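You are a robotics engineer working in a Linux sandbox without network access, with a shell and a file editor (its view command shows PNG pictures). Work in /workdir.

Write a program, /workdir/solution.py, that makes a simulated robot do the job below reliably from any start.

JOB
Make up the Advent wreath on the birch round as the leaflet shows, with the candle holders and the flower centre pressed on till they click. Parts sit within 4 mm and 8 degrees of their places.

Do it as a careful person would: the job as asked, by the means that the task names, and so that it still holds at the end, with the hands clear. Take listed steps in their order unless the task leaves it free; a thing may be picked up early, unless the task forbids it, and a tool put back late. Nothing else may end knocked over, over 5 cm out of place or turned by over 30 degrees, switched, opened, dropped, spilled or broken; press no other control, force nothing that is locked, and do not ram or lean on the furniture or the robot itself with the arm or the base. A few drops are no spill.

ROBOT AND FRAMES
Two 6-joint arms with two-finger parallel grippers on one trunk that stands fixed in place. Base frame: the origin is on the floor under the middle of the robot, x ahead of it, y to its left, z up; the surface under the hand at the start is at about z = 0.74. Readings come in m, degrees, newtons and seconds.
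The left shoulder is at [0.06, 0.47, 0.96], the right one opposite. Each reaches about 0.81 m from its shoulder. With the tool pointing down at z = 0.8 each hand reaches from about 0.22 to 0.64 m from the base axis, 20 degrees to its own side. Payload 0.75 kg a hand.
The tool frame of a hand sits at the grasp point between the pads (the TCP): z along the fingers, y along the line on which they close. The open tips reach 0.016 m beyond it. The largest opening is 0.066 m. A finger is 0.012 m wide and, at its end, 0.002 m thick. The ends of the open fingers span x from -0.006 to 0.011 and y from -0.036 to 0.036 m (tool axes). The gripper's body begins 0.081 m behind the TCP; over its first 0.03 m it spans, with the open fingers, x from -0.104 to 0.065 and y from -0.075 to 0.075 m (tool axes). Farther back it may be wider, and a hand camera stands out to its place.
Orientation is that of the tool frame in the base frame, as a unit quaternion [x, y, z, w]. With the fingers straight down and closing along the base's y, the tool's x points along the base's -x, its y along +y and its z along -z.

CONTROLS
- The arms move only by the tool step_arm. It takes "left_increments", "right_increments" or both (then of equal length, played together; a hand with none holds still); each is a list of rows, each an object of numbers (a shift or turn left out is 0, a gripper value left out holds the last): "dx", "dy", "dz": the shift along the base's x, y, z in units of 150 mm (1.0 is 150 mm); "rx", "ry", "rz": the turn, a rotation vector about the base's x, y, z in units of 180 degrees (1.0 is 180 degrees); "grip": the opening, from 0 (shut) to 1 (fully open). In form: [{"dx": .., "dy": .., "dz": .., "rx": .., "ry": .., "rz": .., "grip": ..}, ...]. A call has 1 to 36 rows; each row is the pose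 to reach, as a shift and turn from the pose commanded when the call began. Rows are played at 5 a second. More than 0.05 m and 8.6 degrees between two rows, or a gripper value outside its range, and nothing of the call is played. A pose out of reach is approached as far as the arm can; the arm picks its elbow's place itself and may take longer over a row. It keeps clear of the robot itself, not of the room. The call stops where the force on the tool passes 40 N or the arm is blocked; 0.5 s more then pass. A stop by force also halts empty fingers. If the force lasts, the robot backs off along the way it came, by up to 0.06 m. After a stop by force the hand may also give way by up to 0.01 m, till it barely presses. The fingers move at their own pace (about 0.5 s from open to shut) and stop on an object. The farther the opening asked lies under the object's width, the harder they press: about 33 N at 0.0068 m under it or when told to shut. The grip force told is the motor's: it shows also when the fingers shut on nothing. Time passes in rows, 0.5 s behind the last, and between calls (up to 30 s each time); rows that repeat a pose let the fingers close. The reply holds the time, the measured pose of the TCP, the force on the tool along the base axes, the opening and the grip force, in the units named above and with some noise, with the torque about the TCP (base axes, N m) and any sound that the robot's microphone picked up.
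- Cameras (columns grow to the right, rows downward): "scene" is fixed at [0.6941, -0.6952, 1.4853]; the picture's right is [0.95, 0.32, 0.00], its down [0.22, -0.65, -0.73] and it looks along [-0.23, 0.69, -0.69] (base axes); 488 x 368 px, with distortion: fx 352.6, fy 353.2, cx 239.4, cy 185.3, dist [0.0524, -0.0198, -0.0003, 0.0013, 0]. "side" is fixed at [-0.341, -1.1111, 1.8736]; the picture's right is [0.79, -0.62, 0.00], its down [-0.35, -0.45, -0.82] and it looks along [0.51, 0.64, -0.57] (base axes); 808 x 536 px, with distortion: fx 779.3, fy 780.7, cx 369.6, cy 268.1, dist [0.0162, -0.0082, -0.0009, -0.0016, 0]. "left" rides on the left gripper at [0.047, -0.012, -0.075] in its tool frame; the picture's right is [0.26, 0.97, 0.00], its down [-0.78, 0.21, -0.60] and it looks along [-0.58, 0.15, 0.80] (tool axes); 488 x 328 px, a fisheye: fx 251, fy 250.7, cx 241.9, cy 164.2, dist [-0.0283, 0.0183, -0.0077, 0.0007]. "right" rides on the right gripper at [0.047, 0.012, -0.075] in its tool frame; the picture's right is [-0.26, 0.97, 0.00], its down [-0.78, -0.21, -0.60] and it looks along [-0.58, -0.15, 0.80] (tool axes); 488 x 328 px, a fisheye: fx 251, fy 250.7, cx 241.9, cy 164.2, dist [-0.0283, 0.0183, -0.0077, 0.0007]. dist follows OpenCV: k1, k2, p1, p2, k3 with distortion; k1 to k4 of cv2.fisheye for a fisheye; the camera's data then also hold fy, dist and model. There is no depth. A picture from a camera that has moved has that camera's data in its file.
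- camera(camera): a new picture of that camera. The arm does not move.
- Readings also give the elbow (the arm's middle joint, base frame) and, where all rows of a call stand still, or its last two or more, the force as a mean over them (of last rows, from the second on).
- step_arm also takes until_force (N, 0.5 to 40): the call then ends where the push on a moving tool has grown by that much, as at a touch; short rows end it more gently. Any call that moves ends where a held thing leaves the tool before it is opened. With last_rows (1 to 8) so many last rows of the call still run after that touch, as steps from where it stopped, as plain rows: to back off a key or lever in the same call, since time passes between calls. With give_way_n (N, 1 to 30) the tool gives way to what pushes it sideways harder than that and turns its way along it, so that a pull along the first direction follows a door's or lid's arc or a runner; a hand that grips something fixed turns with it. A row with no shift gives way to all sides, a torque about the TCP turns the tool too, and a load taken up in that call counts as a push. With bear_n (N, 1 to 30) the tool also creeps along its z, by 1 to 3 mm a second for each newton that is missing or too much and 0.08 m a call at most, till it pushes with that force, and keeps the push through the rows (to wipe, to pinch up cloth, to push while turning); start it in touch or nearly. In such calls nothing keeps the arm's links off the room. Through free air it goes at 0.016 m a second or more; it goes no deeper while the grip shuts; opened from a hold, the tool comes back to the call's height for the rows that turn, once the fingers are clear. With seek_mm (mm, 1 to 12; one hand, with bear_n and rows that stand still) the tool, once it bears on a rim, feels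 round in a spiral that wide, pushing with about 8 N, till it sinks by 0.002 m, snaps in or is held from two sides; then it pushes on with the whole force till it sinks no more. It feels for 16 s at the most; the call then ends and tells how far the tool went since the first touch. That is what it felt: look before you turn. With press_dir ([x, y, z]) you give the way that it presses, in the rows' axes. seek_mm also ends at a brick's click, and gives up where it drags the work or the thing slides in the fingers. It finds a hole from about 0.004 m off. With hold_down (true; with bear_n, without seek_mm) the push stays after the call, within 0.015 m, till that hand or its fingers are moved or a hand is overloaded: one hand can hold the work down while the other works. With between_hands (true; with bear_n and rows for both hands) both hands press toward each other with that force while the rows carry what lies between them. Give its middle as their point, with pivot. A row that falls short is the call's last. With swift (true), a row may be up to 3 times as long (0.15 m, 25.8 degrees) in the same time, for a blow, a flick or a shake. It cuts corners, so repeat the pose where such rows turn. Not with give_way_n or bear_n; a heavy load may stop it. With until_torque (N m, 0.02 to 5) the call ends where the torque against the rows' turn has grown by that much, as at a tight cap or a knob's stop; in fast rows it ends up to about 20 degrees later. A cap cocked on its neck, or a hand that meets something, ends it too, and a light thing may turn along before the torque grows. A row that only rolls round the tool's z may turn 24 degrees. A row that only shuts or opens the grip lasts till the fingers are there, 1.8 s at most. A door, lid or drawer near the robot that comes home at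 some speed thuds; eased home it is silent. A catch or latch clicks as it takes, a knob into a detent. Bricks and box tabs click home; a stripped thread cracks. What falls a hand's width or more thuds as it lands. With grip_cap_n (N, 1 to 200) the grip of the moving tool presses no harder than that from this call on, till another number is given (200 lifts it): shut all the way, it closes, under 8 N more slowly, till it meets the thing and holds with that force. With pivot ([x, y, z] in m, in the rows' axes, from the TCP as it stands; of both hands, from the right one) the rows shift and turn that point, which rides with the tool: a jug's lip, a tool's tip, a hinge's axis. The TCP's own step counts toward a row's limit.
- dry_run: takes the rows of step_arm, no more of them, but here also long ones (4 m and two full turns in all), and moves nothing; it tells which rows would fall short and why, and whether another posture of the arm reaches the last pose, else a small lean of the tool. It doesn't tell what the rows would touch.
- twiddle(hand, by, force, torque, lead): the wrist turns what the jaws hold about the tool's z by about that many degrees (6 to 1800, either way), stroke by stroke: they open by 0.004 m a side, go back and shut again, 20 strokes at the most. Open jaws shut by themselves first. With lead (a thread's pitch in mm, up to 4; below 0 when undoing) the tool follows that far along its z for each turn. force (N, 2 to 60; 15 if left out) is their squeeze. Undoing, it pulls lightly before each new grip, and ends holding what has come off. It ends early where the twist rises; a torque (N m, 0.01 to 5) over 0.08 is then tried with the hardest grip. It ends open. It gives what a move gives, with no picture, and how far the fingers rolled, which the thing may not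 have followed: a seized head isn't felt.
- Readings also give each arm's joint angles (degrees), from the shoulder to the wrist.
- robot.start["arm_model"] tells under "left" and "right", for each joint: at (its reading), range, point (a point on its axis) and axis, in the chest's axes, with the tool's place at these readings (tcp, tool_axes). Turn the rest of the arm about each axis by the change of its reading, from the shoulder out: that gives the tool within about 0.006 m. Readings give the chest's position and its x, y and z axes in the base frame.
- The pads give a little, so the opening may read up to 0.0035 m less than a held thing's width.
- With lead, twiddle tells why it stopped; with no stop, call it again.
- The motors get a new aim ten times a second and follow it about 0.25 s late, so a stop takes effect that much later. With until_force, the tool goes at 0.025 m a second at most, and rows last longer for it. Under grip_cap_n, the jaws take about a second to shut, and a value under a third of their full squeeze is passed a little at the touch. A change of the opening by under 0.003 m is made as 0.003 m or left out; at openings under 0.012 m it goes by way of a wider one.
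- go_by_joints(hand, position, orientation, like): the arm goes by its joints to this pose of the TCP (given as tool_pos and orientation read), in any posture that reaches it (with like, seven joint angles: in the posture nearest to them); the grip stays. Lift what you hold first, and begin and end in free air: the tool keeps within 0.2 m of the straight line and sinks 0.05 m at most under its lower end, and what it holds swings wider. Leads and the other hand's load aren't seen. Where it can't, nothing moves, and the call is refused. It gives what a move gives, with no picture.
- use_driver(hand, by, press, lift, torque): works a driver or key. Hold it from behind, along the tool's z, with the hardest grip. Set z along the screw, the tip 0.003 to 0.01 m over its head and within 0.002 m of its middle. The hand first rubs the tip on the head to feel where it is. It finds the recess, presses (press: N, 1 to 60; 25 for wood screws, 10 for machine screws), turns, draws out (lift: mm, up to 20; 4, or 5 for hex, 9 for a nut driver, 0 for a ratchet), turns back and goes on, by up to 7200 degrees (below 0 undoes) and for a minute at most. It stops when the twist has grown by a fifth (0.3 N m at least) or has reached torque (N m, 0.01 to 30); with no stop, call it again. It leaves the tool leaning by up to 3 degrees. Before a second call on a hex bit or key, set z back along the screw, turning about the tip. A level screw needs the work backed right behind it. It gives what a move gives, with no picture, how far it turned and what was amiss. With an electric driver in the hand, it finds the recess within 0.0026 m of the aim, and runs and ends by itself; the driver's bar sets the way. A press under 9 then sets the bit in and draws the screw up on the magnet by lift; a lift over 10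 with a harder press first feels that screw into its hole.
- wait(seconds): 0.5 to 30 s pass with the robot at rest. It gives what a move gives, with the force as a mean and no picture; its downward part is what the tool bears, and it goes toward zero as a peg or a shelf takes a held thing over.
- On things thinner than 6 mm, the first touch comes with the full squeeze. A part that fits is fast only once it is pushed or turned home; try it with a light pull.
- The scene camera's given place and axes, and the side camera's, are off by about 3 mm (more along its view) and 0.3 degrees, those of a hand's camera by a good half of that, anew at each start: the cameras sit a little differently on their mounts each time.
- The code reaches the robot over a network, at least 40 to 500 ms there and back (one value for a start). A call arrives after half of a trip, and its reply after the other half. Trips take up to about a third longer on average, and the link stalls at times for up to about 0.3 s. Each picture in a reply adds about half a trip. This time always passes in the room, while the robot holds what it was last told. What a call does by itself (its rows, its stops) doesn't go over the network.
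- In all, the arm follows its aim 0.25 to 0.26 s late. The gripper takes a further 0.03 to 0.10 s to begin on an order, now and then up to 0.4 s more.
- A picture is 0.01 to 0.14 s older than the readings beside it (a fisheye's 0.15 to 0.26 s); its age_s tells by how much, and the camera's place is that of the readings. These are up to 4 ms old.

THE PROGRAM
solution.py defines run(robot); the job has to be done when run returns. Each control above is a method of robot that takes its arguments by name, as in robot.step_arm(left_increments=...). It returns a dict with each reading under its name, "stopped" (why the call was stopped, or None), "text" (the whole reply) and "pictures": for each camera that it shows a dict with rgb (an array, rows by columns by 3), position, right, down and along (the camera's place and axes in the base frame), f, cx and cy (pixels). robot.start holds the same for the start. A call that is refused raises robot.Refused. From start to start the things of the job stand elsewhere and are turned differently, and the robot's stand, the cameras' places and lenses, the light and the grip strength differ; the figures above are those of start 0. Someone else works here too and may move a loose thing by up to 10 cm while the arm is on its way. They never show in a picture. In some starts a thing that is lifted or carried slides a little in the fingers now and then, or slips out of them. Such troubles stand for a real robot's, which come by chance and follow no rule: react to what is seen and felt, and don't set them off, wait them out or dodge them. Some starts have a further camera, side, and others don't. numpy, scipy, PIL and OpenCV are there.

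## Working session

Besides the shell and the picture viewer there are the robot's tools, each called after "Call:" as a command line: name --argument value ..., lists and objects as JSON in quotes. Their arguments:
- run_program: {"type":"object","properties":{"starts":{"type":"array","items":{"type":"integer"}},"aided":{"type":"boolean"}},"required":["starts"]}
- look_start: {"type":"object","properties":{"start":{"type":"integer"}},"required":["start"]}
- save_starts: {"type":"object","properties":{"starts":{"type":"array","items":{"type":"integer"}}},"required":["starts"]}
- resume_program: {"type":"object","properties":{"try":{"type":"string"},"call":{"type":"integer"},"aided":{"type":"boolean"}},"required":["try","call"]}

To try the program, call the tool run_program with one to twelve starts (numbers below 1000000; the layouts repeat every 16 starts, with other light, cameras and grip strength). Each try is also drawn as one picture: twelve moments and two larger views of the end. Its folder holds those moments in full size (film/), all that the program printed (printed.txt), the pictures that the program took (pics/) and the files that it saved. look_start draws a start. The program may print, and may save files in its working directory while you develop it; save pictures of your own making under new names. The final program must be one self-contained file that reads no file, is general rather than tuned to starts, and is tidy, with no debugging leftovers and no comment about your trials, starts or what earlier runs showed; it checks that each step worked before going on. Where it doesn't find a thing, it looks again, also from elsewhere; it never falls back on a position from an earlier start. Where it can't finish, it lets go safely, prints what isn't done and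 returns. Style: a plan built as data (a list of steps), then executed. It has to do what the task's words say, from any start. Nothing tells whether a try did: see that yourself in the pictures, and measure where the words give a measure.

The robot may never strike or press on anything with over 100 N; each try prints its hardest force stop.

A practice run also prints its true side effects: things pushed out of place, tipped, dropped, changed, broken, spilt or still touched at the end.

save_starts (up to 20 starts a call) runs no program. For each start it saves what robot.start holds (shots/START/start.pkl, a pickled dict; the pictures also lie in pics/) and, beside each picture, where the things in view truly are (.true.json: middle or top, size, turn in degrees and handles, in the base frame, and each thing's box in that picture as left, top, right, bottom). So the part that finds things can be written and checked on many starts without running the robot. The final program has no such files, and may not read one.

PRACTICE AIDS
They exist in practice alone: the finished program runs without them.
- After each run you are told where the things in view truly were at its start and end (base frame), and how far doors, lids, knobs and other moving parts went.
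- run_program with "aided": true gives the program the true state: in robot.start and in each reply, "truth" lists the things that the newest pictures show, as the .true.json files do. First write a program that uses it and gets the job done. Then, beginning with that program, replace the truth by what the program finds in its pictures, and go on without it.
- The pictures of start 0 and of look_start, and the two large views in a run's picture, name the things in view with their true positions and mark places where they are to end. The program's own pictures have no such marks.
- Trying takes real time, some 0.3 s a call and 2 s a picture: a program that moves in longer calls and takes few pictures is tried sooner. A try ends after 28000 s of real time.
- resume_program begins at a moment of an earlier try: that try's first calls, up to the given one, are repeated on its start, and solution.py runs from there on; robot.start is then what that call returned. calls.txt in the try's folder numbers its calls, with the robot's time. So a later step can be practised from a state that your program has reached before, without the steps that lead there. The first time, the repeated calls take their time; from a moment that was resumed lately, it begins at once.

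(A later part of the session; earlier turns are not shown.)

```bash
cd /workdir && sed -n 980,1380p solution.py
```

```text
        best = 10 + np.argmax((strength * np.exp(-0.5 * (steps / reach)**2))[:, 10:-10], 1)
        left, peak, right = (strength[np.arange(len(best)), best + k] for k in (-1, 0, 1))
        offset = steps[best] + 0.5 * np.clip((right - left) / (2 * np.maximum(2 * peak - left - right, 1e-6)), -1, 1)
        sure = np.minimum(peak * 2, 1) * clear[np.arange(len(best)), best] * clear[:, len(steps) // 2]
        sure *= world.in_sight(view.eye, points)
        noise = 0.45 + rough * view.focal[0] / norm(part.middle - view.eye)
        found.append(np.c_[points, normals, offset, sure, np.full(len(best), noise)])
    return np.vstack(found)


def doubt(shift, spin, frame=np.eye(4)):
    """The information in a guess that may be off by these shifts and turns along a frame's axes."""
    axes = np.kron(np.eye(2), frame[:3, :3])
    return axes @ np.diag(np.r_[np.broadcast_to(shift, 3), np.broadcast_to(spin, 3)]**-2.0) @ axes.T


def fit(world, part, views, known, reaches=(10, 6, 4, 3, 2, 2), guess=None):
    """The part moved till its outline lies on the edges in the views."""
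    guess = guess or part
    for reach in reaches:
        slopes, rows = [], []
        for view in views:
            found = trace(world, view, part, reach)
            points, normals = found[:, :3], found[:, 3:5]
            push = np.stack([np.sum((view.project(points + d) - view.project(points)) * normals, 1) / 1e-5
                             for d in np.eye(3) * 1e-5], -1)
            slopes.append(np.c_[push, np.cross(points - part.middle, push)])
            rows.append(found[:, 5:])
        slope, (offset, sure, noise) = np.vstack(slopes), np.vstack(rows).T
        change, astray = np.zeros(6), part.change_from(guess)
        for tolerance in (reach / 2, 1.5, 1.5):
            weighted = slope.T * sure / (1 + ((offset - slope @ change) / noise / tolerance)**2) / noise**2 / 3
            change = np.linalg.solve(known + weighted @ slope, weighted @ offset - known @ astray)
        part = part.changed(change)
    return part


def agreement(world, view, part):
    """The share of a part's visible outline that lies right on edges."""
    found = trace(world, view, part, 3)
    offset, sure, noise = found[:, 5:].T
    shown = sample(view.clear, view.project(found[:, :3])[None])[0] * world.in_sight(view.eye, found[:, :3])
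    return np.sum(sure * np.exp(-0.5 * (offset / noise)**2)) / (shown.sum() + 5)


def likeness(world, view, part):
    """How well a part's pieces are filled with their colours, less the spill around; and the share in view."""
    pixels = [view.project(carry(part.frame, points)) for *_, points in part.kind.pieces]
    labels = np.zeros(view.clear.shape, np.uint8)
    for label, piece in enumerate(pixels, 1):
        fill(labels, piece, label)
    inside = np.nonzero(cv2.erode(labels, disc(3)) * view.clear)
    around = (cv2.dilate(labels, disc(11)) > 0) & (cv2.dilate(labels, disc(3)) == 0)
    own = np.choose(labels[inside] - 1, [np.clip(view.colours[colour][inside], -1, 1) for colour, *_ in part.kind.pieces])
    behind = view.eye + view.rays(np.transpose(inside[::-1])) * norm(part.middle - view.eye)
    own = own[(own > 0) | world.in_sight(view.eye, behind)]
    spill = np.sum((np.maximum(view.colours[part.kind.colour], 0) * view.clear)[around]) / (view.clear[around].sum() + 20)
    area = cv2.contourArea(cv2.convexHull(np.float32(np.vstack(pixels))))
    return own.sum() / (len(own) + 20) - spill, len(own) / max(area, len(own), 1)


# ------------------------------------------------------------------ search

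def fibonacci(count):
    height = 1 - (2 * np.arange(count) + 1) / count
    return np.sqrt(1 - height**2)[:, None] * heading(np.arange(count) * np.pi * (3 - 5**0.5)) + height[:, None] * UP


AXES = np.vstack([UP, fibonacci(900)[:730]])
AXIS_FRAMES = np.array([swing(UP, axis) for axis in AXES])
REST_TILTS = {CENTRE: (90,), CANDLE: (90,), HOLDER: (45, 104)}


def colour_spots(world, kind, views):
    """Places where the views agree on a kind's colour, the likeliest first."""
    grid = carry(world.mat, lattice(range(-312, 250, 6), range(-540, 660, 6), range(745, 826, 8)))
    height = world.fixed_distance(grid)
    grid = grid[(height > min(kind.middle, kind.core) - 7 * MM) & (height < kind.middle + 5 * MM)]
    votes, voters = np.zeros((2, len(grid)))
    for view in views:
        pixels, far = view.project(grid), norm(grid - view.eye)
        weight = world.in_sight(view.eye, grid) * np.minimum(0.3 / far, 1)**3
        for size, share in ((0.55, 0.7), (1.0, 0.3)):
            half = (size * kind.core * view.focal[0] / far + 0.5)[:, None]
            low, high = (np.rint(pixels + 0.5 + side * half).astype(int) for side in (-1, 1))
            area = np.prod(high - low, 1)
            (x0, y0), (x1, y1) = (np.clip(corner, 0, view.clear.shape[::-1]).T for corner in (low, high))
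            for tally, image in ((votes, view.colours[kind.colour] * view.clear), (voters, view.clear)):
                sums = cv2.integral(image)
                tally += share * weight * (sums[y1, x1] - sums[y0, x1] - sums[y1, x0] + sums[y0, x0]) / area
    scores = votes / (voters + 0.7)
    while scores.max() > -0.1:
        spot = grid[np.argmax(scores)]
        scores[norm(grid - spot) < max(1.4 * kind.core, 0.018)] = -1
        yield spot


def unrest(world, kind, middle, frames):
    """For each turn of a part about its middle: how many mm it is sunk in, hovering or free to topple."""
    points = middle + (kind.hull - kind.middle * UP) @ frames.transpose(0, 2, 1)
    axes, gaps = frames[:, :, 2], world.distance(points)
    falling = unit(axes * axes[:, 2:] - UP)
    body = kind.hull[:, 2] > kind.middle / 2
    topple = world.distance(points[:, body] + 4 * MM * falling[:, None]).min(1) + 1.5 * MM
    propped = gaps[:, kind.hull[:, 2] < 1 * MM].min(1) * (axes[:, 2] > np.cos(70 * DEG))
    faults = [-gaps.min(1) - 2.5 * MM, np.maximum(gaps.min(1), propped) - 2.5 * MM, topple * (np.abs(axes[:, 2]) < np.cos(12 * DEG))]
    return np.sum(np.clip(faults, 0, 12 * MM), 0) / MM


def pin_signs(world, view, kind, middle, axes=AXES):
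    """For each axis, how much a view speaks for a pick's pin (and cap) lying along it and ending where it should."""
    heights = np.r_[-7, -4.5, np.linspace(1.5, 20 if kind is BAUBLE else 13, 9)] * MM
    points = middle + (heights[:, None] - kind.middle) * axes[:, None]
    rays = unit(points - view.eye)
    passing = np.sum((middle - points) * rays, -1)
    hidden = (passing < 0) & (norm(middle - points - passing[..., None] * rays) < kind.core + 2 * MM)
    flank = unit(np.cross(axes[:, None], rays)) * 5.5 * MM
    pixels = view.project(points)
    left, centre, right = (sample(view.colours["pin"], view.project(points + side * flank)) for side in (-1, 0, 1))
    signs = np.clip((centre - np.maximum(left, right)) * 1.5, -0.3, 1.3) - 0.3
    if kind is BAUBLE:
        signs[:, -3:] = sample(view.colours["brass"], pixels[:, -3:])
    signs = signs * sample(view.clear, pixels) * ~hidden * world.in_sight(view.eye, points)
    overrun = np.maximum(signs[:, :2].min(1), 0) * (np.abs(np.sum(axes * rays[:, 0], 1)) < 0.8)
    return signs[:, 2:].mean(1) - overrun


def end_sign(world, view, part):
    """How much a view speaks for a pick's pin, or the bore of the flower centre, being at this end."""
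    if part.kind in (CONE, BAUBLE):
        return pin_signs(world, view, part.kind, part.middle, part.axis[None])[0]
    if part.kind is not CENTRE:
        return 0
    inner, outer = (sample(view.colours["bore"], view.project(carry(part.frame, lathe(np.array([[0, radius]]), 12)))[None]).mean()
                    for radius in (1.3 * MM, 6.5 * MM))
    shown = sample(view.clear, view.project(part.foot)[None, None])[0, 0]
    return np.clip(inner - outer - 0.7, -1, 1) * np.clip(3 * faces(view, part) - 0.6, 0, 1) * shown


def match(world, part, views):
    """How much like the part the views look where it should be; near views count more."""
    scores, shares = np.array([likeness(world, view, part) for view in views]).T
    scores = 0.7 * scores + [0.8 * agreement(world, view, part) - 0.25 for view in views]
    weights = shares * [world.in_sight(view.eye, part.points + 3 * MM * UP).mean()**2 / norm(view.eye - part.middle)**2 for view in views]
    return scores @ weights / (weights.sum() + 1.5)


def showing(world, views, point, count):
    """The nearest views that show a point."""
    shown = [view for view in views if sample(view.clear, view.project(point)[None, None]) > 0.5 and world.in_sight(view.eye, point + 6 * MM * UP)]
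    return sorted(shown, key=lambda view: norm(view.eye - point))[:count]


def recognise(world, kind, middle, views):
    """The resting pose of a part near a point that explains the views best, how well, and whether its ends are certain."""
    loose, level = doubt(12 * MM, 0.3), doubt(12 * MM, (0.03, 0.03, 0.3))
    views = [unhidden(world, view, middle) for view in views]
    if kind.leaves:
        seeds = [kind.at(middle, UP, spin) for spin in np.arange(4) * np.pi / 2 / kind.leaves]
        parts = [fit(world, seed, views, doubt(20 * MM, (0.1, 0.1, 0.5)), (14, 10, 10, 6, 4, 3, 2, 2)) for seed in seeds]
    elif kind in REST_TILTS:
        axes = [np.sin(tilt * DEG) * heading(k * np.pi / 4) + np.cos(tilt * DEG) * UP for tilt in REST_TILTS[kind] for k in range(8)]
        parts = [fit(world, kind.at(middle, axis), views[:3], loose, (10, 6, 4)) for axis in axes + [-UP]]
        parts = sorted(parts, key=lambda part: -match(world, part, views[:3]))[:3]
        parts = [fit(world, part, views, loose, (6, 4, 2, 2)) for part in parts] + [fit(world, kind.at(middle), views, level)]
    else:
        parts = [fit(world, kind.at(middle), views, level)]
        middle = fit(world, parts[0], views, loose, (4, 3)).middle
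        support = sum(pin_signs(world, view, kind, middle) * min(0.2 / norm(view.eye - middle), 1) for view in views)
        support -= 0.08 * unrest(world, kind, middle, AXIS_FRAMES)
        for _ in range(4):
            axis = AXES[np.argmax(support)]
            support[AXES @ axis > np.cos(28 * DEG)] = -np.inf
            parts.append(fit(world, kind.at(middle, axis), views, doubt(5 * MM, 0.09), (6, 3, 2)))

    def judged(part):
        socketed = world.socketed(part)
        faults = -15 if socketed else unrest(world, kind, part.middle, part.frame[None, :3, :3])[0]
        signs = np.sort([end_sign(world, view, part) for view in views])
        merit = match(world, part, views) + 0.2 * np.clip(signs.sum(), -1, 2)
        merit -= 0.02 * faults + 0.03 * part.tilt + 0.3 * world.on_leaflet(part.middle)
        plain = socketed or (part.tilt < 20 * DEG if kind is CENTRE else kind not in (CONE, BAUBLE))
        return merit, part, plain or signs[-1] > 0.7 or signs[-2] > 0.25

    verdicts = sorted(map(judged, parts), key=lambda verdict: -verdict[0])
    merit, part, shown = verdicts[0]
    rival = max([other for other, turned, _ in verdicts if angle_between(turned.axis, part.axis) > 20 * DEG] + [0.35])
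    return part, merit, shown and merit > rival + 0.15


def unmixed(world, views, kind):
    """The views without the known parts that have the colour of a kind."""
    return [view.without(*(part.points for part in world.parts if part.kind.colour == kind.colour)) for view in views]


def unhidden(world, view, point):
    """A view without the known parts that stand before a point."""
    return view.without(*(part.points for part in world.parts
                          if not part.kind.leaves and norm(part.middle - view.eye) < norm(point - view.eye) - 0.02))


def take_stock(world, views, kinds):
    """Add the missing parts that the views show to the world's loose ones."""
    for kind in filter(world.missing, kinds):
        rest = unmixed(world, views, kind)
        slots = list(world.calibration.holes()[CANDLE_SLOTS] + (kind.middle - HOLE_DEPTH) * UP) if kind is CANDLE else []
        for spot in islice(chain(slots, colour_spots(world, kind, rest)), 30):
            near = showing(world, rest, spot, 4)
            dismissed = sum(part.kind is kind and norm(part.middle - spot) < 0.02 for part in world.vanished) > 1
            if len(near) > 1 and not dismissed and not world.taken(spot, 5 * MM):
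                part, merit, _ = recognise(world, kind, spot, near)
                if merit > 0.3 and not world.taken(part.middle, 2 * MM):
                    world.loose.append(part)
            if not world.missing(kind):
                break


def in_hand(world, views, held):
    """The pose of a held part in the tool frame, and its likeness; the first view is that hand's own."""
    tool = views[0].tool
    guess = held.moved(tool)
    known = doubt(np.array([2.5, 1.5, 2.5]) * MM, np.array([2, 10, 2]) * DEG, tool)
    slides = [slide * guess.axis for slide in (0, 0.007, -0.007, -0.014)]
    seeds = [np.r_[slide, 0, 0, 0] for slide in slides] + [np.r_[0, 0, 0, tip * tool[:3, 1]] for tip in (-0.8, -0.5, -0.25, 0.25, 0.5, 0.8)]

    def alike(part):
        return np.mean([likeness(world, view, part)[0] for view in views])

    def score(part):
        edges = np.mean([agreement(world, view, part) for view in views])
        pin = np.mean([end_sign(world, view, part) for view in views])
        return edges + 0.5 * alike(part) + 0.15 * pin - 4 * norm(part.middle - guess.middle) - 0.1 * angle_between(part.axis, guess.axis)

    part = max((fit(world, guess.changed(seed), views, known, (8, 5, 3, 3)) for seed in seeds), key=score)
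    part = fit(world, part, views, known, (3, 2, 2), guess)
    return part.moved(inverse(tool)), alike(part)


# ------------------------------------------------------------------ travel

TRAVEL_GAP, PARTS_TOP = 0.018, 0.797


def raised(arm, tool, lift):
    """A tool frame lifted, and drawn in as far as the arm's reach demands."""
    tool = shifted(tool, lift * UP)
    wrist = tool[:3, 3] - WRIST_TO_TCP * tool[:3, 2] - arm.shoulder
    excess = norm(wrist[:2]) - np.sqrt((WRIST_REACH - 2 * MM)**2 - wrist[2]**2)
    return shifted(tool, -max(excess, 0) * heading(bearing(wrist)))


def route(world, arm, tool, opening=None):
    """Joint angles along a way to a tool frame over everything on the table, as low as is safe; and whether it is free."""
    other = arm.other
    shape = np.vstack([arm.shape, hand_points(opening)]) if opening else arm.shape
    start, neighbour = arm.tool, cKDTree(carry(other.tool, other.shape))

    def gaps(frame):
        """The room to all that is known, and the height over small parts that may not be."""
        points = carry(frame, shape)
        room = min(world.clearance(points), neighbour.query(points, distance_upper_bound=0.05)[0].min() - 0.012)
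        return np.array([room, points[:, 2].min() - PARTS_TOP])

    at_start, at_end = (np.minimum(gaps(end), TRAVEL_GAP) - 2 * MM for end in (start, tool))
    for level in (0, 0.82, 0.85, 0.88, 0.91, 0.95, 1.0):
        up, down = (raised(arm, end, max(level - end[2, 3], 0)) for end in (start, tool))
        rise = between(start, up, 0.02) if level > start[2, 3] else []
        fall = between(down, tool, 0.015) if level > tool[2, 3] else []
        across = sweep(arm.shoulder, arm.joints_for(up), arm.joints_for(down))
        frames, needs = [arm.tool_at(q) for q in across], [at_start] * len(rise) + [at_end] * len(fall)
        for frame in frames:
            ramps = [least + 0.3 * norm((frame - end)[:3, 3]) for least, end in ((at_start, start), (at_end, tool))]
            needs.append(np.minimum(np.min(ramps, axis=0), TRAVEL_GAP))
        if free := all(np.all(gaps(frame) > need) for frame, need in zip(rise + fall + frames, needs)):
            break
    return [arm.joints_for(frame) for frame in rise] + across + [arm.joints_for(frame) for frame in fall], free


def park(world, arm):
    if not arm.parked:
        arm.drive(route(world, arm, arm.home)[0])


def travel(world, arm, tool, opening=None, **options):
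    """Go to a tool frame, with the other arm out of the way."""
    park(world, arm.other)
    path, free = route(world, arm, tool, opening)
    if not free:
        raise Trouble("no free way")
    arm.drive(path, grip=opening, **options)


def at_ease(arm, tool):
    """How awkward a tool frame is for an arm; None if it is out of reach."""
    q = solve(arm.shoulder, tool)
    if q is None:
        return None
    stretch = norm(tool[:3, 3] - WRIST_TO_TCP * tool[:3, 2] - arm.shoulder)
    return (max(0, stretch - 0.555) / 0.025)**2 + (max(0, 28 * DEG - q[4]) / (9 * DEG))**2 + (q[3] / 2.2)**2 + (q[5] / 3)**2


def looking(arm, target, yaw, lean, distance, below=17 * DEG):
    """The tool frame whose camera has a target this far off, in the clear part of its picture."""
    rotation = attitude(yaw, lean)
    return pose(target - rotation @ (distance * np.array([-np.sin(below), 0, np.cos(below)]) + arm.mount[:3, 3]), rotation)


def face(world, arm, target, aside, dip, distance, beside=None):
    """Turn a camera on a target from as near to the wished side, dip and distance as is free and in reach.

    Points that the other hand may take up are given as beside; without them it is parked.
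    """
    if beside is None:
        park(world, arm.other)
    options, shape = [], hand_points(MAX_OPENING)
    neighbour = cKDTree(np.zeros((1, 3)) if beside is None else beside)
    for astray, steeper, farther, below in product(np.arange(-90, 91, 15) * DEG, np.array([-12, 0, 12, 25, 40]) * DEG,
                                                   (0, 0.03, 0.07, 0.11, 0.15), np.array([12, 24, 36]) * DEG):
        yaw = bearing(target - arm.shoulder) + aside + astray
        tool = looking(arm, target, yaw, np.pi / 2 - dip - steeper - below, distance + farther, below)
        effort = at_ease(arm, tool)
        if effort is not None:
            options.append((0.15 * effort + (astray / 0.6)**2 + (steeper / 0.25)**2 + farther / 0.04 + 2 * abs(below - 0.4), tool))

    def unobstructed(tool):
        hand, eye = carry(tool, shape), carry(tool, arm.mount[:3, 3])
        sight = target + unit(eye - target) * np.arange(0.045 if beside is None else 0.03, distance, 0.01)[:, None]
        return world.clearance(sight) > 6 * MM and world.clearance(hand) > 0.02 and neighbour.query(hand)[0].min() > 0.035

    for tool in islice(filter(unobstructed, (tool for _, tool in sorted(options, key=lambda option: option[0]))), 30):
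        path, free = route(world, arm, tool, MAX_OPENING)
        if free:
            arm.drive(path, grip=MAX_OPENING, rest=1)
            return True
    return False


def look_at(world, arm, target, aside, dip, distance):
    return arm.look() if face(world, arm, target, aside, dip, distance) else None


# ---------------------------------------------------------------- planning

STEM_TOP, HOLDER_FOOT, LEAF_TIP = 0.806, ROUND_TOP - 0.014, 0.008
# The width in the fingers, and the height of either the pads' middle or the fingertips' lower corner.
GRIPS = {GREEN: (16, 5.2, "corner"), RED: (16, 5.2, "corner"), CENTRE: (17.4, 3.5, "corner"), HOLDER: (27.6, 21.7, "corner"),
         CONE: (35, 31, "pad"), BAUBLE: (33.4, 37.8, "pad"), CANDLE: (20.6, 70, "pad")}
PRESSING_LEANS, PLACING_LEANS, ALL_LEANS = (np.arange(*span) * DEG for span in ((0, 46, 5), (0, 71, 5), (-130, 131, 10)))
# The tilts at which a part rests on level ground and can be taken again.
HANDY_TILTS = {GREEN: (0,), RED: (0,), CENTRE: (0, 90), HOLDER: (49, 104), CONE: (98,), BAUBLE: (67,), CANDLE: (90,)}
TURNS = np.arange(0, 360, 10) * DEG


@dataclass(frozen=True)
class Place:
    """Where a part belongs, in the frame of the round. It starts to go in at the height of the mouth."""
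    kind: Kind
    hole: int | None
    foot: float
    mouth: float
    spin: float = 0.0
    clicks: bool = False

    @property
    def part(self):
        spot = np.zeros(2) if self.hole is None else holes_of(0, 0, 0)[self.hole, :2]
        return Part(self.kind, pose(np.r_[spot, self.foot], rot_z(self.spin)))


def width_of(kind):
    return GRIPS[kind][0] * MM


def gripped(kind, lean):
    """A part in the tool frame, its foot turned by lean from the fingers' way toward the camera."""
    _, height, by = GRIPS[kind]
    axis = -np.array([np.sin(lean), 0, np.cos(lean)])
    anchor = np.array([1.5, 0, 9 if kind is CANDLE else 6])
    if by == "corner":
        depth = 6 * np.sin(lean)**2
        anchor, height = np.array([1.5 + 5 * np.clip(3 * lean, -1, 1), 0, 16 - depth]), height + depth * np.cos(lean)
    return Part(kind, pose((anchor - height * axis) * MM, rot_y(np.pi + lean)))


def way_back(tool):
    """The direction in which open fingers come and go: up and back, in their own plane."""
    return unit(UP - tool[2, 1] * tool[:3, 1] - tool[:3, 2])


def crowding(world, tool, opening):
    """A cost for the hand's nearness to things, there and on its way back; None if it would touch."""
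    shape = hand_points(opening)
    needs = np.where(shape[:, 2] > 0, 1.5, np.where(shape[:, 2] > -70 * MM, 3.5, 7)) * MM
    cost = 0
    for back in (0, 0.015, 0.04):
        spare = world.distance(carry(shifted(tool, back * way_back(tool)), shape)) - needs
        if spare.min() < 0:
            return None
        cost += sum(np.exp(-spare[needs == need].min() / (5 * MM)) for need in set(needs))
    return cost
```

```bash
cd /workdir && sed -n 1380,1760p solution.py
```

```text
def handling(world, arm, tool, kind, lift=0.045):
    """The cost of taking or leaving a part with this tool frame, and the opening to use; None if it can't be done.

    Frames near those that were tried before cost more.
    """
    if tool[2, 2] > -0.25 or abs(tool[2, 1]) > 0.65:
        return None
    efforts = [at_ease(arm, shifted(tool, shift)) for shift in (0 * UP, lift * UP, 0.04 * way_back(tool))]
    if None in efforts:
        return None
    stale = sum(3 * np.exp(-(norm((tool - old)[:3, 3]) / 0.02)**2 - np.sum((tool - old)[:3, :3]**2) / 0.3) for old in world.tried)
    for extra, penalty in ((0.016, 0), (0.009, 1.5)):
        cost = crowding(world, tool, width_of(kind) + extra)
        if cost is not None:
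            return cost + penalty + stale + np.mean(efforts) + 8 * tool[2, 1]**2, width_of(kind) + extra
    return None


@dataclass
class Grasp:
    cost: float
    opening: float
    arm: Arm
    tool: np.ndarray
    lean: float = 0.0


def sunk(world, part):
    """How deep a loose part seems to lie in the ground; the hand errs by as much there."""
    return (0 if world.socketed(part) else np.clip(-world.fixed_distance(part.points).min(), 0, 5 * MM)) * UP


def grasps(world, arm, part, leans):
    """All ways for an arm to take a part with the closing line square to its axis."""
    found, error = [], sunk(world, part)
    for lean in (lean for lean in leans if GRIPS[part.kind][2] == "pad" or abs(lean) < 91 * DEG):
        from_part = inverse(gripped(part.kind, lean).frame)
        for roll in TURNS:
            tool = part.frame @ pose(np.zeros(3), rot_z(roll)) @ from_part
            if result := handling(world, arm, shifted(tool, error), part.kind):
                found.append(Grasp(*result, arm, tool, lean))
    return found


def rough_grasps(world, arm, part):
    """Ways to take a part near its middle with the closing line level, whichever way it points."""
    found, error = [], sunk(world, part)
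    for yaw, lean in product(TURNS, np.arange(-50, 51, 10) * DEG):
        for aside, depth in ((0, 6), (0, 10), (0, 14), (-7, 8), (7, 8), (0, 18), (-11, 8), (11, 8)):
            tool = pose(part.middle, attitude(yaw, lean)) @ pose(np.array([aside - 1.5, 0, -depth]) * MM)
            if result := handling(world, arm, shifted(tool, error), part.kind):
                awkward = 6 * abs(tool[:3, 1] @ part.axis) + 0.3 * (depth + abs(aside))
                found.append(Grasp(result[0] + awkward, result[1], arm, tool, angle_between(tool[:3, 2], -part.axis)))
                break
    return found


def leaf_grasps(world, whorl):
    """All ways to straddle a leaf of a whorl on the stem, the fingers' inner edges just behind its tip."""
    found, bare, kind = [], world.leafless(), whorl.kind
    for arm, leaf, inward, lean in product(world.arms, range(kind.leaves), (False, True), np.arange(1, 42, 8) * DEG):
        way = bearing(whorl.frame[:3, 0]) + 2 * np.pi * leaf / kind.leaves
        overhang = (np.pi / 2 - lean if lean > 20 * DEG else 0) if inward else lean + 17 * DEG
        reach = 11 * MM if inward and not overhang else 4 * MM * np.tan(overhang)
        corner = whorl.foot + (kind.radius - LEAF_TIP + reach) * heading(way) + 1.5 * MM * UP
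        tool = pose(corner, attitude(way + np.pi * inward, lean)) @ pose([-7 * MM, 0, -16 * MM])
        if result := handling(bare, arm, shifted(tool, 1.5 * MM * UP), kind):
            found.append(Grasp(result[0] + 2 * np.tan(overhang), width_of(kind) + 0.016, arm, tool))
    return found


def yielded(tool):
    """A tool frame as it gives way when the hand presses down."""
    return pose(tool[:3, 3] - 3 * MM * UP, turn(0.17 * np.cross(tool[:3, 2], UP)) @ tool[:3, :3])


def placings(world, arm, place, held):
    """All ways to put a held part in its place: cost, tool frame and opening, the best first."""
    kind, target, found = place.kind, place.part.moved(world.wreath), []
    mouth = np.r_[target.foot[:2], place.mouth + 3 * MM]
    square = bearing(target.foot - arm.shoulder) + np.pi / 2 - bearing((target.frame @ inverse(held.frame))[:3, 1])
    for spin in np.arange(kind.leaves) * 2 * np.pi / kind.leaves if kind.leaves else square + TURNS:
        tool = target.frame @ pose(np.zeros(3), rot_z(spin)) @ inverse(held.frame)
        if result := handling(world, arm, tool, kind, place.mouth - place.foot + 0.015):
            eye, askew = carry(tool, arm.mount[:3, 3]) + (place.mouth - place.foot + 8 * MM) * UP, np.sin(spin - square)**2
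            if place.clicks:
                cost = 6 * askew + 5 * (world.clearance(carry(yielded(tool), HAND_BODY)) < 2 * MM)
            else:
                sight = mouth + np.linspace(0.25, 0.9, 9)[:, None] * (eye - mouth)
                cost = 0.7 * askew + 2 * (place.hole is not None and world.clearance(sight) < 3 * MM)
            found.append((result[0] + cost, tool, result[1]))
    return sorted(found, key=lambda option: option[0])


def direct_moves(world, part, places):
    """For each place that one grasp can take a part to: the cost and that grasp."""
    moves, ends = {}, {}
    for arm in world.arms:
        for grasp in sorted(grasps(world, arm, part, PRESSING_LEANS if places[0].clicks else PLACING_LEANS), key=lambda grasp: grasp.cost):
            cost = grasp.cost + ((grasp.lean - (10 if places[0].clicks else 35) * DEG) / (20 * DEG))**2
            for place in places:
                key = arm, place, grasp.lean, part.kind.leaves and id(grasp)
                if place not in moves or cost < moves[place][0]:
                    if key not in ends:
                        ends[key] = placings(world.without(part), arm, place, part.moved(inverse(grasp.tool)))
                    if ends[key] and (place not in moves or cost + ends[key][0][0] < moves[place][0]):
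                        moves[place] = cost + ends[key][0][0], grasp
    return moves


def free_spots(world, arm, radius):
    """Level patches of the mat or the table with room around them, the handiest for an arm first."""
    spots = carry(world.mat, lattice(range(-260, 150, 15), range(-420, 440, 20), (MAT_TOP / MM, TABLE_TOP / MM)))
    ring = lathe(np.array([[0, 0], [0, radius / 2], [0, radius]]), 12)
    level = np.abs(world.fixed_distance(spots[:, None] + ring + 4 * MM * UP) - 4 * MM).max(1) < 1 * MM
    spots = spots[level & (norm(spots[:, :2] - world.calibration.spot[:2]) > ROUND.radius + radius)]
    room = np.minimum(world.distance(spots + 0.06 * UP), np.min([part.distance(spots + 0.02 * UP) for part in world.parts + [world.round]], axis=0))
    costs = (np.abs(norm(spots - arm.shoulder) - 0.5) / 0.12)**2 + np.exp((radius + 0.02 - room) / 0.015)
    return spots[np.argsort(costs)]


def layings(world, arm, held):
    """Ways to lay a held part down so that it is easy to take again: cost, tool frame and opening, the best first."""
    kind, found, attitudes = held.kind, [], []
    for lean in np.arange(-55, 56, 5) * DEG:
        tilt = held.moved(pose(np.zeros(3), attitude(0, lean))).tilt
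        attitudes.append(min((3 * rest + abs(tilt - rest) / (6 * DEG), lean, rest) for rest in np.array(HANDY_TILTS[kind]) * DEG))
    spots = free_spots(world, arm, max(kind.radius, kind.height / 2) + 0.008)[:60:5]
    for unhandy, lean, rest in sorted(attitudes):
        for (rank, spot), yaw in product(enumerate(spots), TURNS[::3]):
            if found and unhandy + 0.2 * rank + 2 > found[0][0]:
                break
            part = held.moved(pose(np.zeros(3), attitude(yaw, lean)))
            tool = pose(spot - np.r_[part.middle[:2], part.points[:, 2].min() - 1.5 * MM], attitude(yaw, lean))
            if result := handling(world, arm, tool, kind):
                lying = kind.at(spot, np.sin(rest) * heading(bearing(part.axis)) + np.cos(rest) * UP)
                lying = lying.moved(pose((spot[2] - lying.points[:, 2].min()) * UP))
                again = min([grasp.cost for grasp in grasps(world, arm, lying, [max(rest - 42 * DEG, 0.42 * rest) or 35 * DEG])] + [12])
                found = sorted(found + [(unhandy + 0.2 * rank + result[0] + again, tool, result[1])], key=lambda option: option[0])
    return found


# ----------------------------------------------------------------- finding

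INSPECTION = ((-45, 42), (45, 42), (0, 28), (-85, 30), (85, 30), (0, 70))
# Spots on the table, from the middle of the mat, and the side to look from.
SURVEY = [(-0.12, -0.22, -30), (-0.10, -0.36, 0), (0.08, -0.38, -35), (0.02, -0.30, 10), (0.14, -0.20, -10), (0.0, -0.19, 40),
          (-0.18, 0.12, 0), (-0.05, 0.19, -30), (0.13, 0.18, 10), (0.04, 0.26, 40), (0.14, 0.34, -25), (0.14, 0.50, -10),
          (0.11, 0.56, -40), (0.03, 0.40, -30), (-0.03, 0.32, 35), (-0.13, 0.40, 0), (-0.15, 0.28, 40), (-0.22, 0.32, -20)]
OUTSKIRTS = [(-0.24, 0.18, 20), (-0.22, 0.0, -10), (-0.05, 0.0, 0), (0.12, 0.0, 0), (-0.24, -0.18, 0), (-0.22, -0.4, 0), (-0.24, 0.5, 0)]
AROUND = [(0, 0, -25), (0, 0, 35), (0.07, 0, 0), (0, 0.08, -20), (-0.07, 0, 20), (0, -0.08, 20)]


def nearest_arm(world, point):
    return min(world.arms, key=lambda arm: norm(arm.shoulder - point))


def tour(world, frame, stops, turned=0):
    """Views of spots on the table that are given in a frame."""
    for x, y, aside in stops:
        spot = np.r_[carry(frame, [x, y, 0])[:2], 0.775]
        view = look_at(world, nearest_arm(world, spot), spot, (aside + turned) * DEG, 58 * DEG, 0.28)
        if view:
            yield view


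def search(world, kinds, views=()):
    """Look for the missing parts of some kinds: where one was last seen, then all over the table from new sides."""
    last = [part for part in world.vanished if part.kind in kinds][-1:]
    sights = [tour(world, pose(part.middle), AROUND) for part in last]
    sights += [tour(world, world.mat, SURVEY[::-1] + OUTSKIRTS, world.arms[0].random.choice([-40, -20, 20, 40]))]
    sights, views = chain(*sights), list(views)
    while any(map(world.missing, kinds)) and (more := list(islice(sights, 3 if len(views) < 6 else 6))):
        views += more
        take_stock(world, views, kinds)
    world.vanished = [part for part in world.vanished if not (part.kind in kinds and world.missing(part.kind))]


def inspect(world, part):
    """Look closely at a loose part till its pose is certain, and put that pose in the world."""
    arm, others, views, merit = nearest_arm(world, part.middle), world.without(part), [], 0
    for aside, dip in INSPECTION:
        view = look_at(world, arm, part.middle, aside * DEG, dip * DEG, 0.12 + 1.5 * part.kind.radius)
        views += unmixed(others, [view] if view else [], part.kind)
        if view and len(views) > 1:
            found, merit, certain = recognise(others, part.kind, part.middle, views)
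            if certain or merit < 0.15:
                break
    if merit < 0.25:
        raise world.lose(part)
    world.loose = others.loose + [found]
    return found


def holder_sighting(world, view, holder, slack):
    """Where a view has the hole of a holder that is in it; no hole if the holder isn't made out."""
    expected = holder.part.moved(world.wreath)
    seen = fit(world, expected, [view], doubt([slack, slack, 1 * MM], 0.5 * DEG))
    holes = [holder.hole] if agreement(world, view, seen) > 0.25 else []
    return view, view.project(world.calibration.holes()[holes] + seen.middle - expected.middle), holes


def follow_round(world, views, slack, holders=()):
    """Place the round anew by its open holes and by some of its holders; tells whether the views allow it."""
    calibration, holes = world.calibration, set(range(12)) - {place.hole for place in world.filled}
    sightings = [calibration.sighting(view, holes, max(slack, 2 * MM)) for view in views]
    sightings += [holder_sighting(world, view, holder, max(slack, 3 * MM)) for view, holder in product(views, holders)]
    agreed = calibration.follow(sightings, slack)
    return agreed


def trace_wreath(world, view):
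    """The place of the round at which a view best shows the colours of the parts on it."""
    spots = world.calibration.spot + lattice(range(-60, 61, 3), range(-60, 61, 3), np.arange(-12, 13, 2) * DEG / MM)
    scores = -norm(spots - world.calibration.spot)
    for part in (place.part for place in world.filled):
        middles = spots * [1, 1, 0] + norm(part.middle[:2]) * heading(bearing(part.middle) + spots[:, 2]) + part.middle[2] * UP
        scores += sample(blur(np.maximum(view.colours[part.kind.colour], 0) * view.clear, 5), view.project(middles)[None])[0]
    return spots[np.argmax(scores)]


def locate_round(world):
    """Look at the round and place it anew, however far it has slid."""
    calibration = world.calibration
    for arm, aside in product(world.arms, (0, 40, -40)):
        view = look_at(world, arm, calibration.middle, aside * DEG, 58 * DEG, 0.28)
        if view and (found := find_round(view)):
            spot, pixels, holes = found
            if calibration.follow([(view, pixels, (holes + round((spot[2] - calibration.spot[2]) / (30 * DEG))) % 12)], 0.03):
                return
        elif view and len(world.holders) > 2:
            calibration.spot[:] = trace_wreath(world, view)
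            follow_round(world, [view], 5 * MM, world.holders)
            if follow_round(world, [view], 4 * MM, world.holders) and calibration.miss < 0.7:
                return
    raise Trouble("the round is not to be made out")


def sight_whorls(world):
    """Look at the whorls on the stem from above: each as it is seen, and by how much it is turned out of line."""
    views = [view for arm in world.arms if (view := look_at(world, arm, world.calibration.middle, 0, 62 * DEG, 0.23))]
    follow_round(world, views, 1 * MM, world.holders)
    for target in (place.part.moved(world.wreath) for place in world.filled if place.kind.leaves):
        hiding = [carry(part.frame, points) for part in world.parts for *_, points in part.kind.pieces
                  if part.kind not in (GREEN, target.kind)]
        seen, merit, _ = recognise(world, target.kind, target.middle, [view.without(*hiding) for view in views])
        if merit < 0.4 or norm(seen.middle - target.middle) > 8 * MM:
            raise Trouble(f"the {target.kind.name} is not to be made out")
        yield seen, seen.spin_from(target)


# ---------------------------------------------------------------- handling

PADS = 0.01 * UP


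def approach(world, grasp):
    """Bring the open hand to just before a grasp and take a picture."""
    travel(world, grasp.arm, shifted(grasp.tool, 0.04 * way_back(grasp.tool)), opening=grasp.opening, rest=1)
    return grasp.arm.look()


def slide_in(arm, tool):
    """Slide the open fingers into a grasp."""
    back, target = way_back(tool), carry(tool, PADS)
    arm.line(shifted(tool, 0.02 * back), pace=0.008)
    arm.settle(PADS, target + 0.016 * back, [2.5 * MM] * 3, 4)
    arm.steer(PADS, target + 0.006 * back)
    arm.settle(PADS, target, [1.2 * MM, 1.2 * MM, 0.9 * MM], 6)
    if norm(arm.offset(PADS, target)) > 5 * MM:
        raise Trouble("something is in the fingers' way")


def close_in(arm, tool):
    """Slide the open fingers into a grasp and shut them; tells the tool frame just before."""
    slide_in(arm, tool)
    before = arm.tool
    arm.set_grip(0)
    return before


def let_go(arm, opening):
    """Open the fingers and draw them back."""
    arm.load = None
    arm.set_grip(opening)
    arm.line(shifted(arm.tool, 0.04 * way_back(arm.tool)), pace=0.007, rest=1)


def check_load(world, arm):
    if arm.width < width_of(arm.load.kind) / 2:
        part, arm.load = arm.load.moved(arm.tool), None
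        raise world.lose(part)


def pick_up(world, part, grasp, leeway=0.0):
    """Take a loose part and lift it; it may be wider in the fingers than planned by a leeway."""
    world.tried.append(grasp.tool)
    arm, view = grasp.arm, approach(world, grasp)
    seen = fit(world, part, [view], doubt([1.5 * MM, 1.5 * MM, 0.7 * MM], 1 * DEG), (8, 4, 2, 2))
    if likeness(world, view, seen)[0] < 0.15 or norm(seen.middle - part.middle) > 5 * MM:
        raise Trouble(f"the {part.kind.name} is not where it was")
    held = seen.moved(inverse(close_in(arm, shifted(grasp.tool, seen.middle - part.middle))))
    allowed = ((7 if part.kind is CONE else 4) + 15 * abs(held.axis[1])) * MM
    if not -allowed < arm.width + 1 * MM - width_of(part.kind) < allowed + leeway:
        let_go(arm, grasp.opening + 0.008)
        raise Trouble(f"the fingers missed the {part.kind.name}")
    world.loose.remove(part)
    arm.load = held.moved(pose([0, -held.middle[1], 0]))
    arm.line(shifted(arm.tool, 0.04 * UP), pace=0.005, rest=1)
    check_load(world, arm)


def lay_down(world, arm):
    """Lay the load on a free patch, turned so that it is easy to take again."""
    for _, tool, opening in layings(world, arm, arm.load)[:1]:
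        world.tried.append(tool)
        travel(world, arm, shifted(tool, 0.025 * UP), rest=1)
        check_load(world, arm)
        point = arm.load.middle
        arm.line(shifted(tool, 0.008 * UP), pace=0.006, rest=1)
        arm.sink(point, carry(tool, point) - 1 * MM * UP, 2)
        world.loose.append(arm.load.moved(arm.tool))
        return let_go(arm, opening + 0.008)
    raise Trouble(f"no room to lay the {arm.load.kind.name} down")


def turn_about(world, part):
    """Take a part in any way and lay it down more handily."""
    options = [grasp for arm in world.arms for grasp in grasps(world, arm, part, ALL_LEANS) if grasp.cost < 9]
    for margin in np.array([0, 9, 13, 18]) * MM:
        options = options or [grasp for arm in world.arms for grasp in rough_grasps(world.narrowed(margin), arm, part)]
    if not options:
        raise Trouble(f"the {part.kind.name} can't be gripped")
    handy = min(HANDY_TILTS[part.kind]) * DEG
    grasp = min(options, key=lambda grasp: grasp.cost + max(abs(grasp.lean) - handy - (42 if grasp.lean > 0 else 32) * DEG, 0) / (5 * DEG))
    pick_up(world, part, grasp, leeway=8 * MM)
    lay_down(world, grasp.arm)


def turn_whorl(world, whorl, angle):
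    """Turn a whorl on the stem a little, by narrowing the fingers about the place that one of its leaves is to take."""
    radius = whorl.kind.radius - LEAF_TIP
    step = np.sign(angle) * min(abs(angle) * radius + 1 * MM, 7.5 * MM) / radius
    grasp = min(leaf_grasps(world, whorl.changed(np.r_[np.zeros(5), step])), key=lambda grasp: grasp.cost, default=None)
    if grasp is None:
        raise Trouble(f"no leaf of the {whorl.kind.name} is in reach")
    world.tried.append(grasp.tool)
    travel(world.leafless(), grasp.arm, shifted(grasp.tool, 0.04 * way_back(grasp.tool)), opening=grasp.opening, rest=1)
    slide_in(grasp.arm, grasp.tool)
    grasp.arm.ease_grip(0.013)
    let_go(grasp.arm, grasp.opening)


def recover(world):
    """After trouble, get the hands up and empty."""
    for arm in world.arms:
        for _ in range(3):
            with suppress(Trouble):
                arm.hold()
                if arm.load:
                    check_load(world, arm)
                elif arm.width < 0.05:
                    arm.set_grip(arm.width + 0.012)
                if arm.tool[2, 3] < 0.88:
                    arm.line(raised(arm, arm.tool, 0.04), pace=0.006)
                if arm.load:
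                    lay_down(world, arm)
                break


# -------------------------------------------------------------- setting in

# Sideways offsets in mm for one try after another.
TRIALS = [(0, 0), (0, 0), (0.9, 0), (-0.5, 0.8), (-0.5, -0.8), (0, 0), (0.8, 1.3), (-1.5, 0), (0.8, -1.3)]


def mouth_of(world, place):
    return np.r_[place.part.moved(world.wreath).foot[:2], place.mouth]
```

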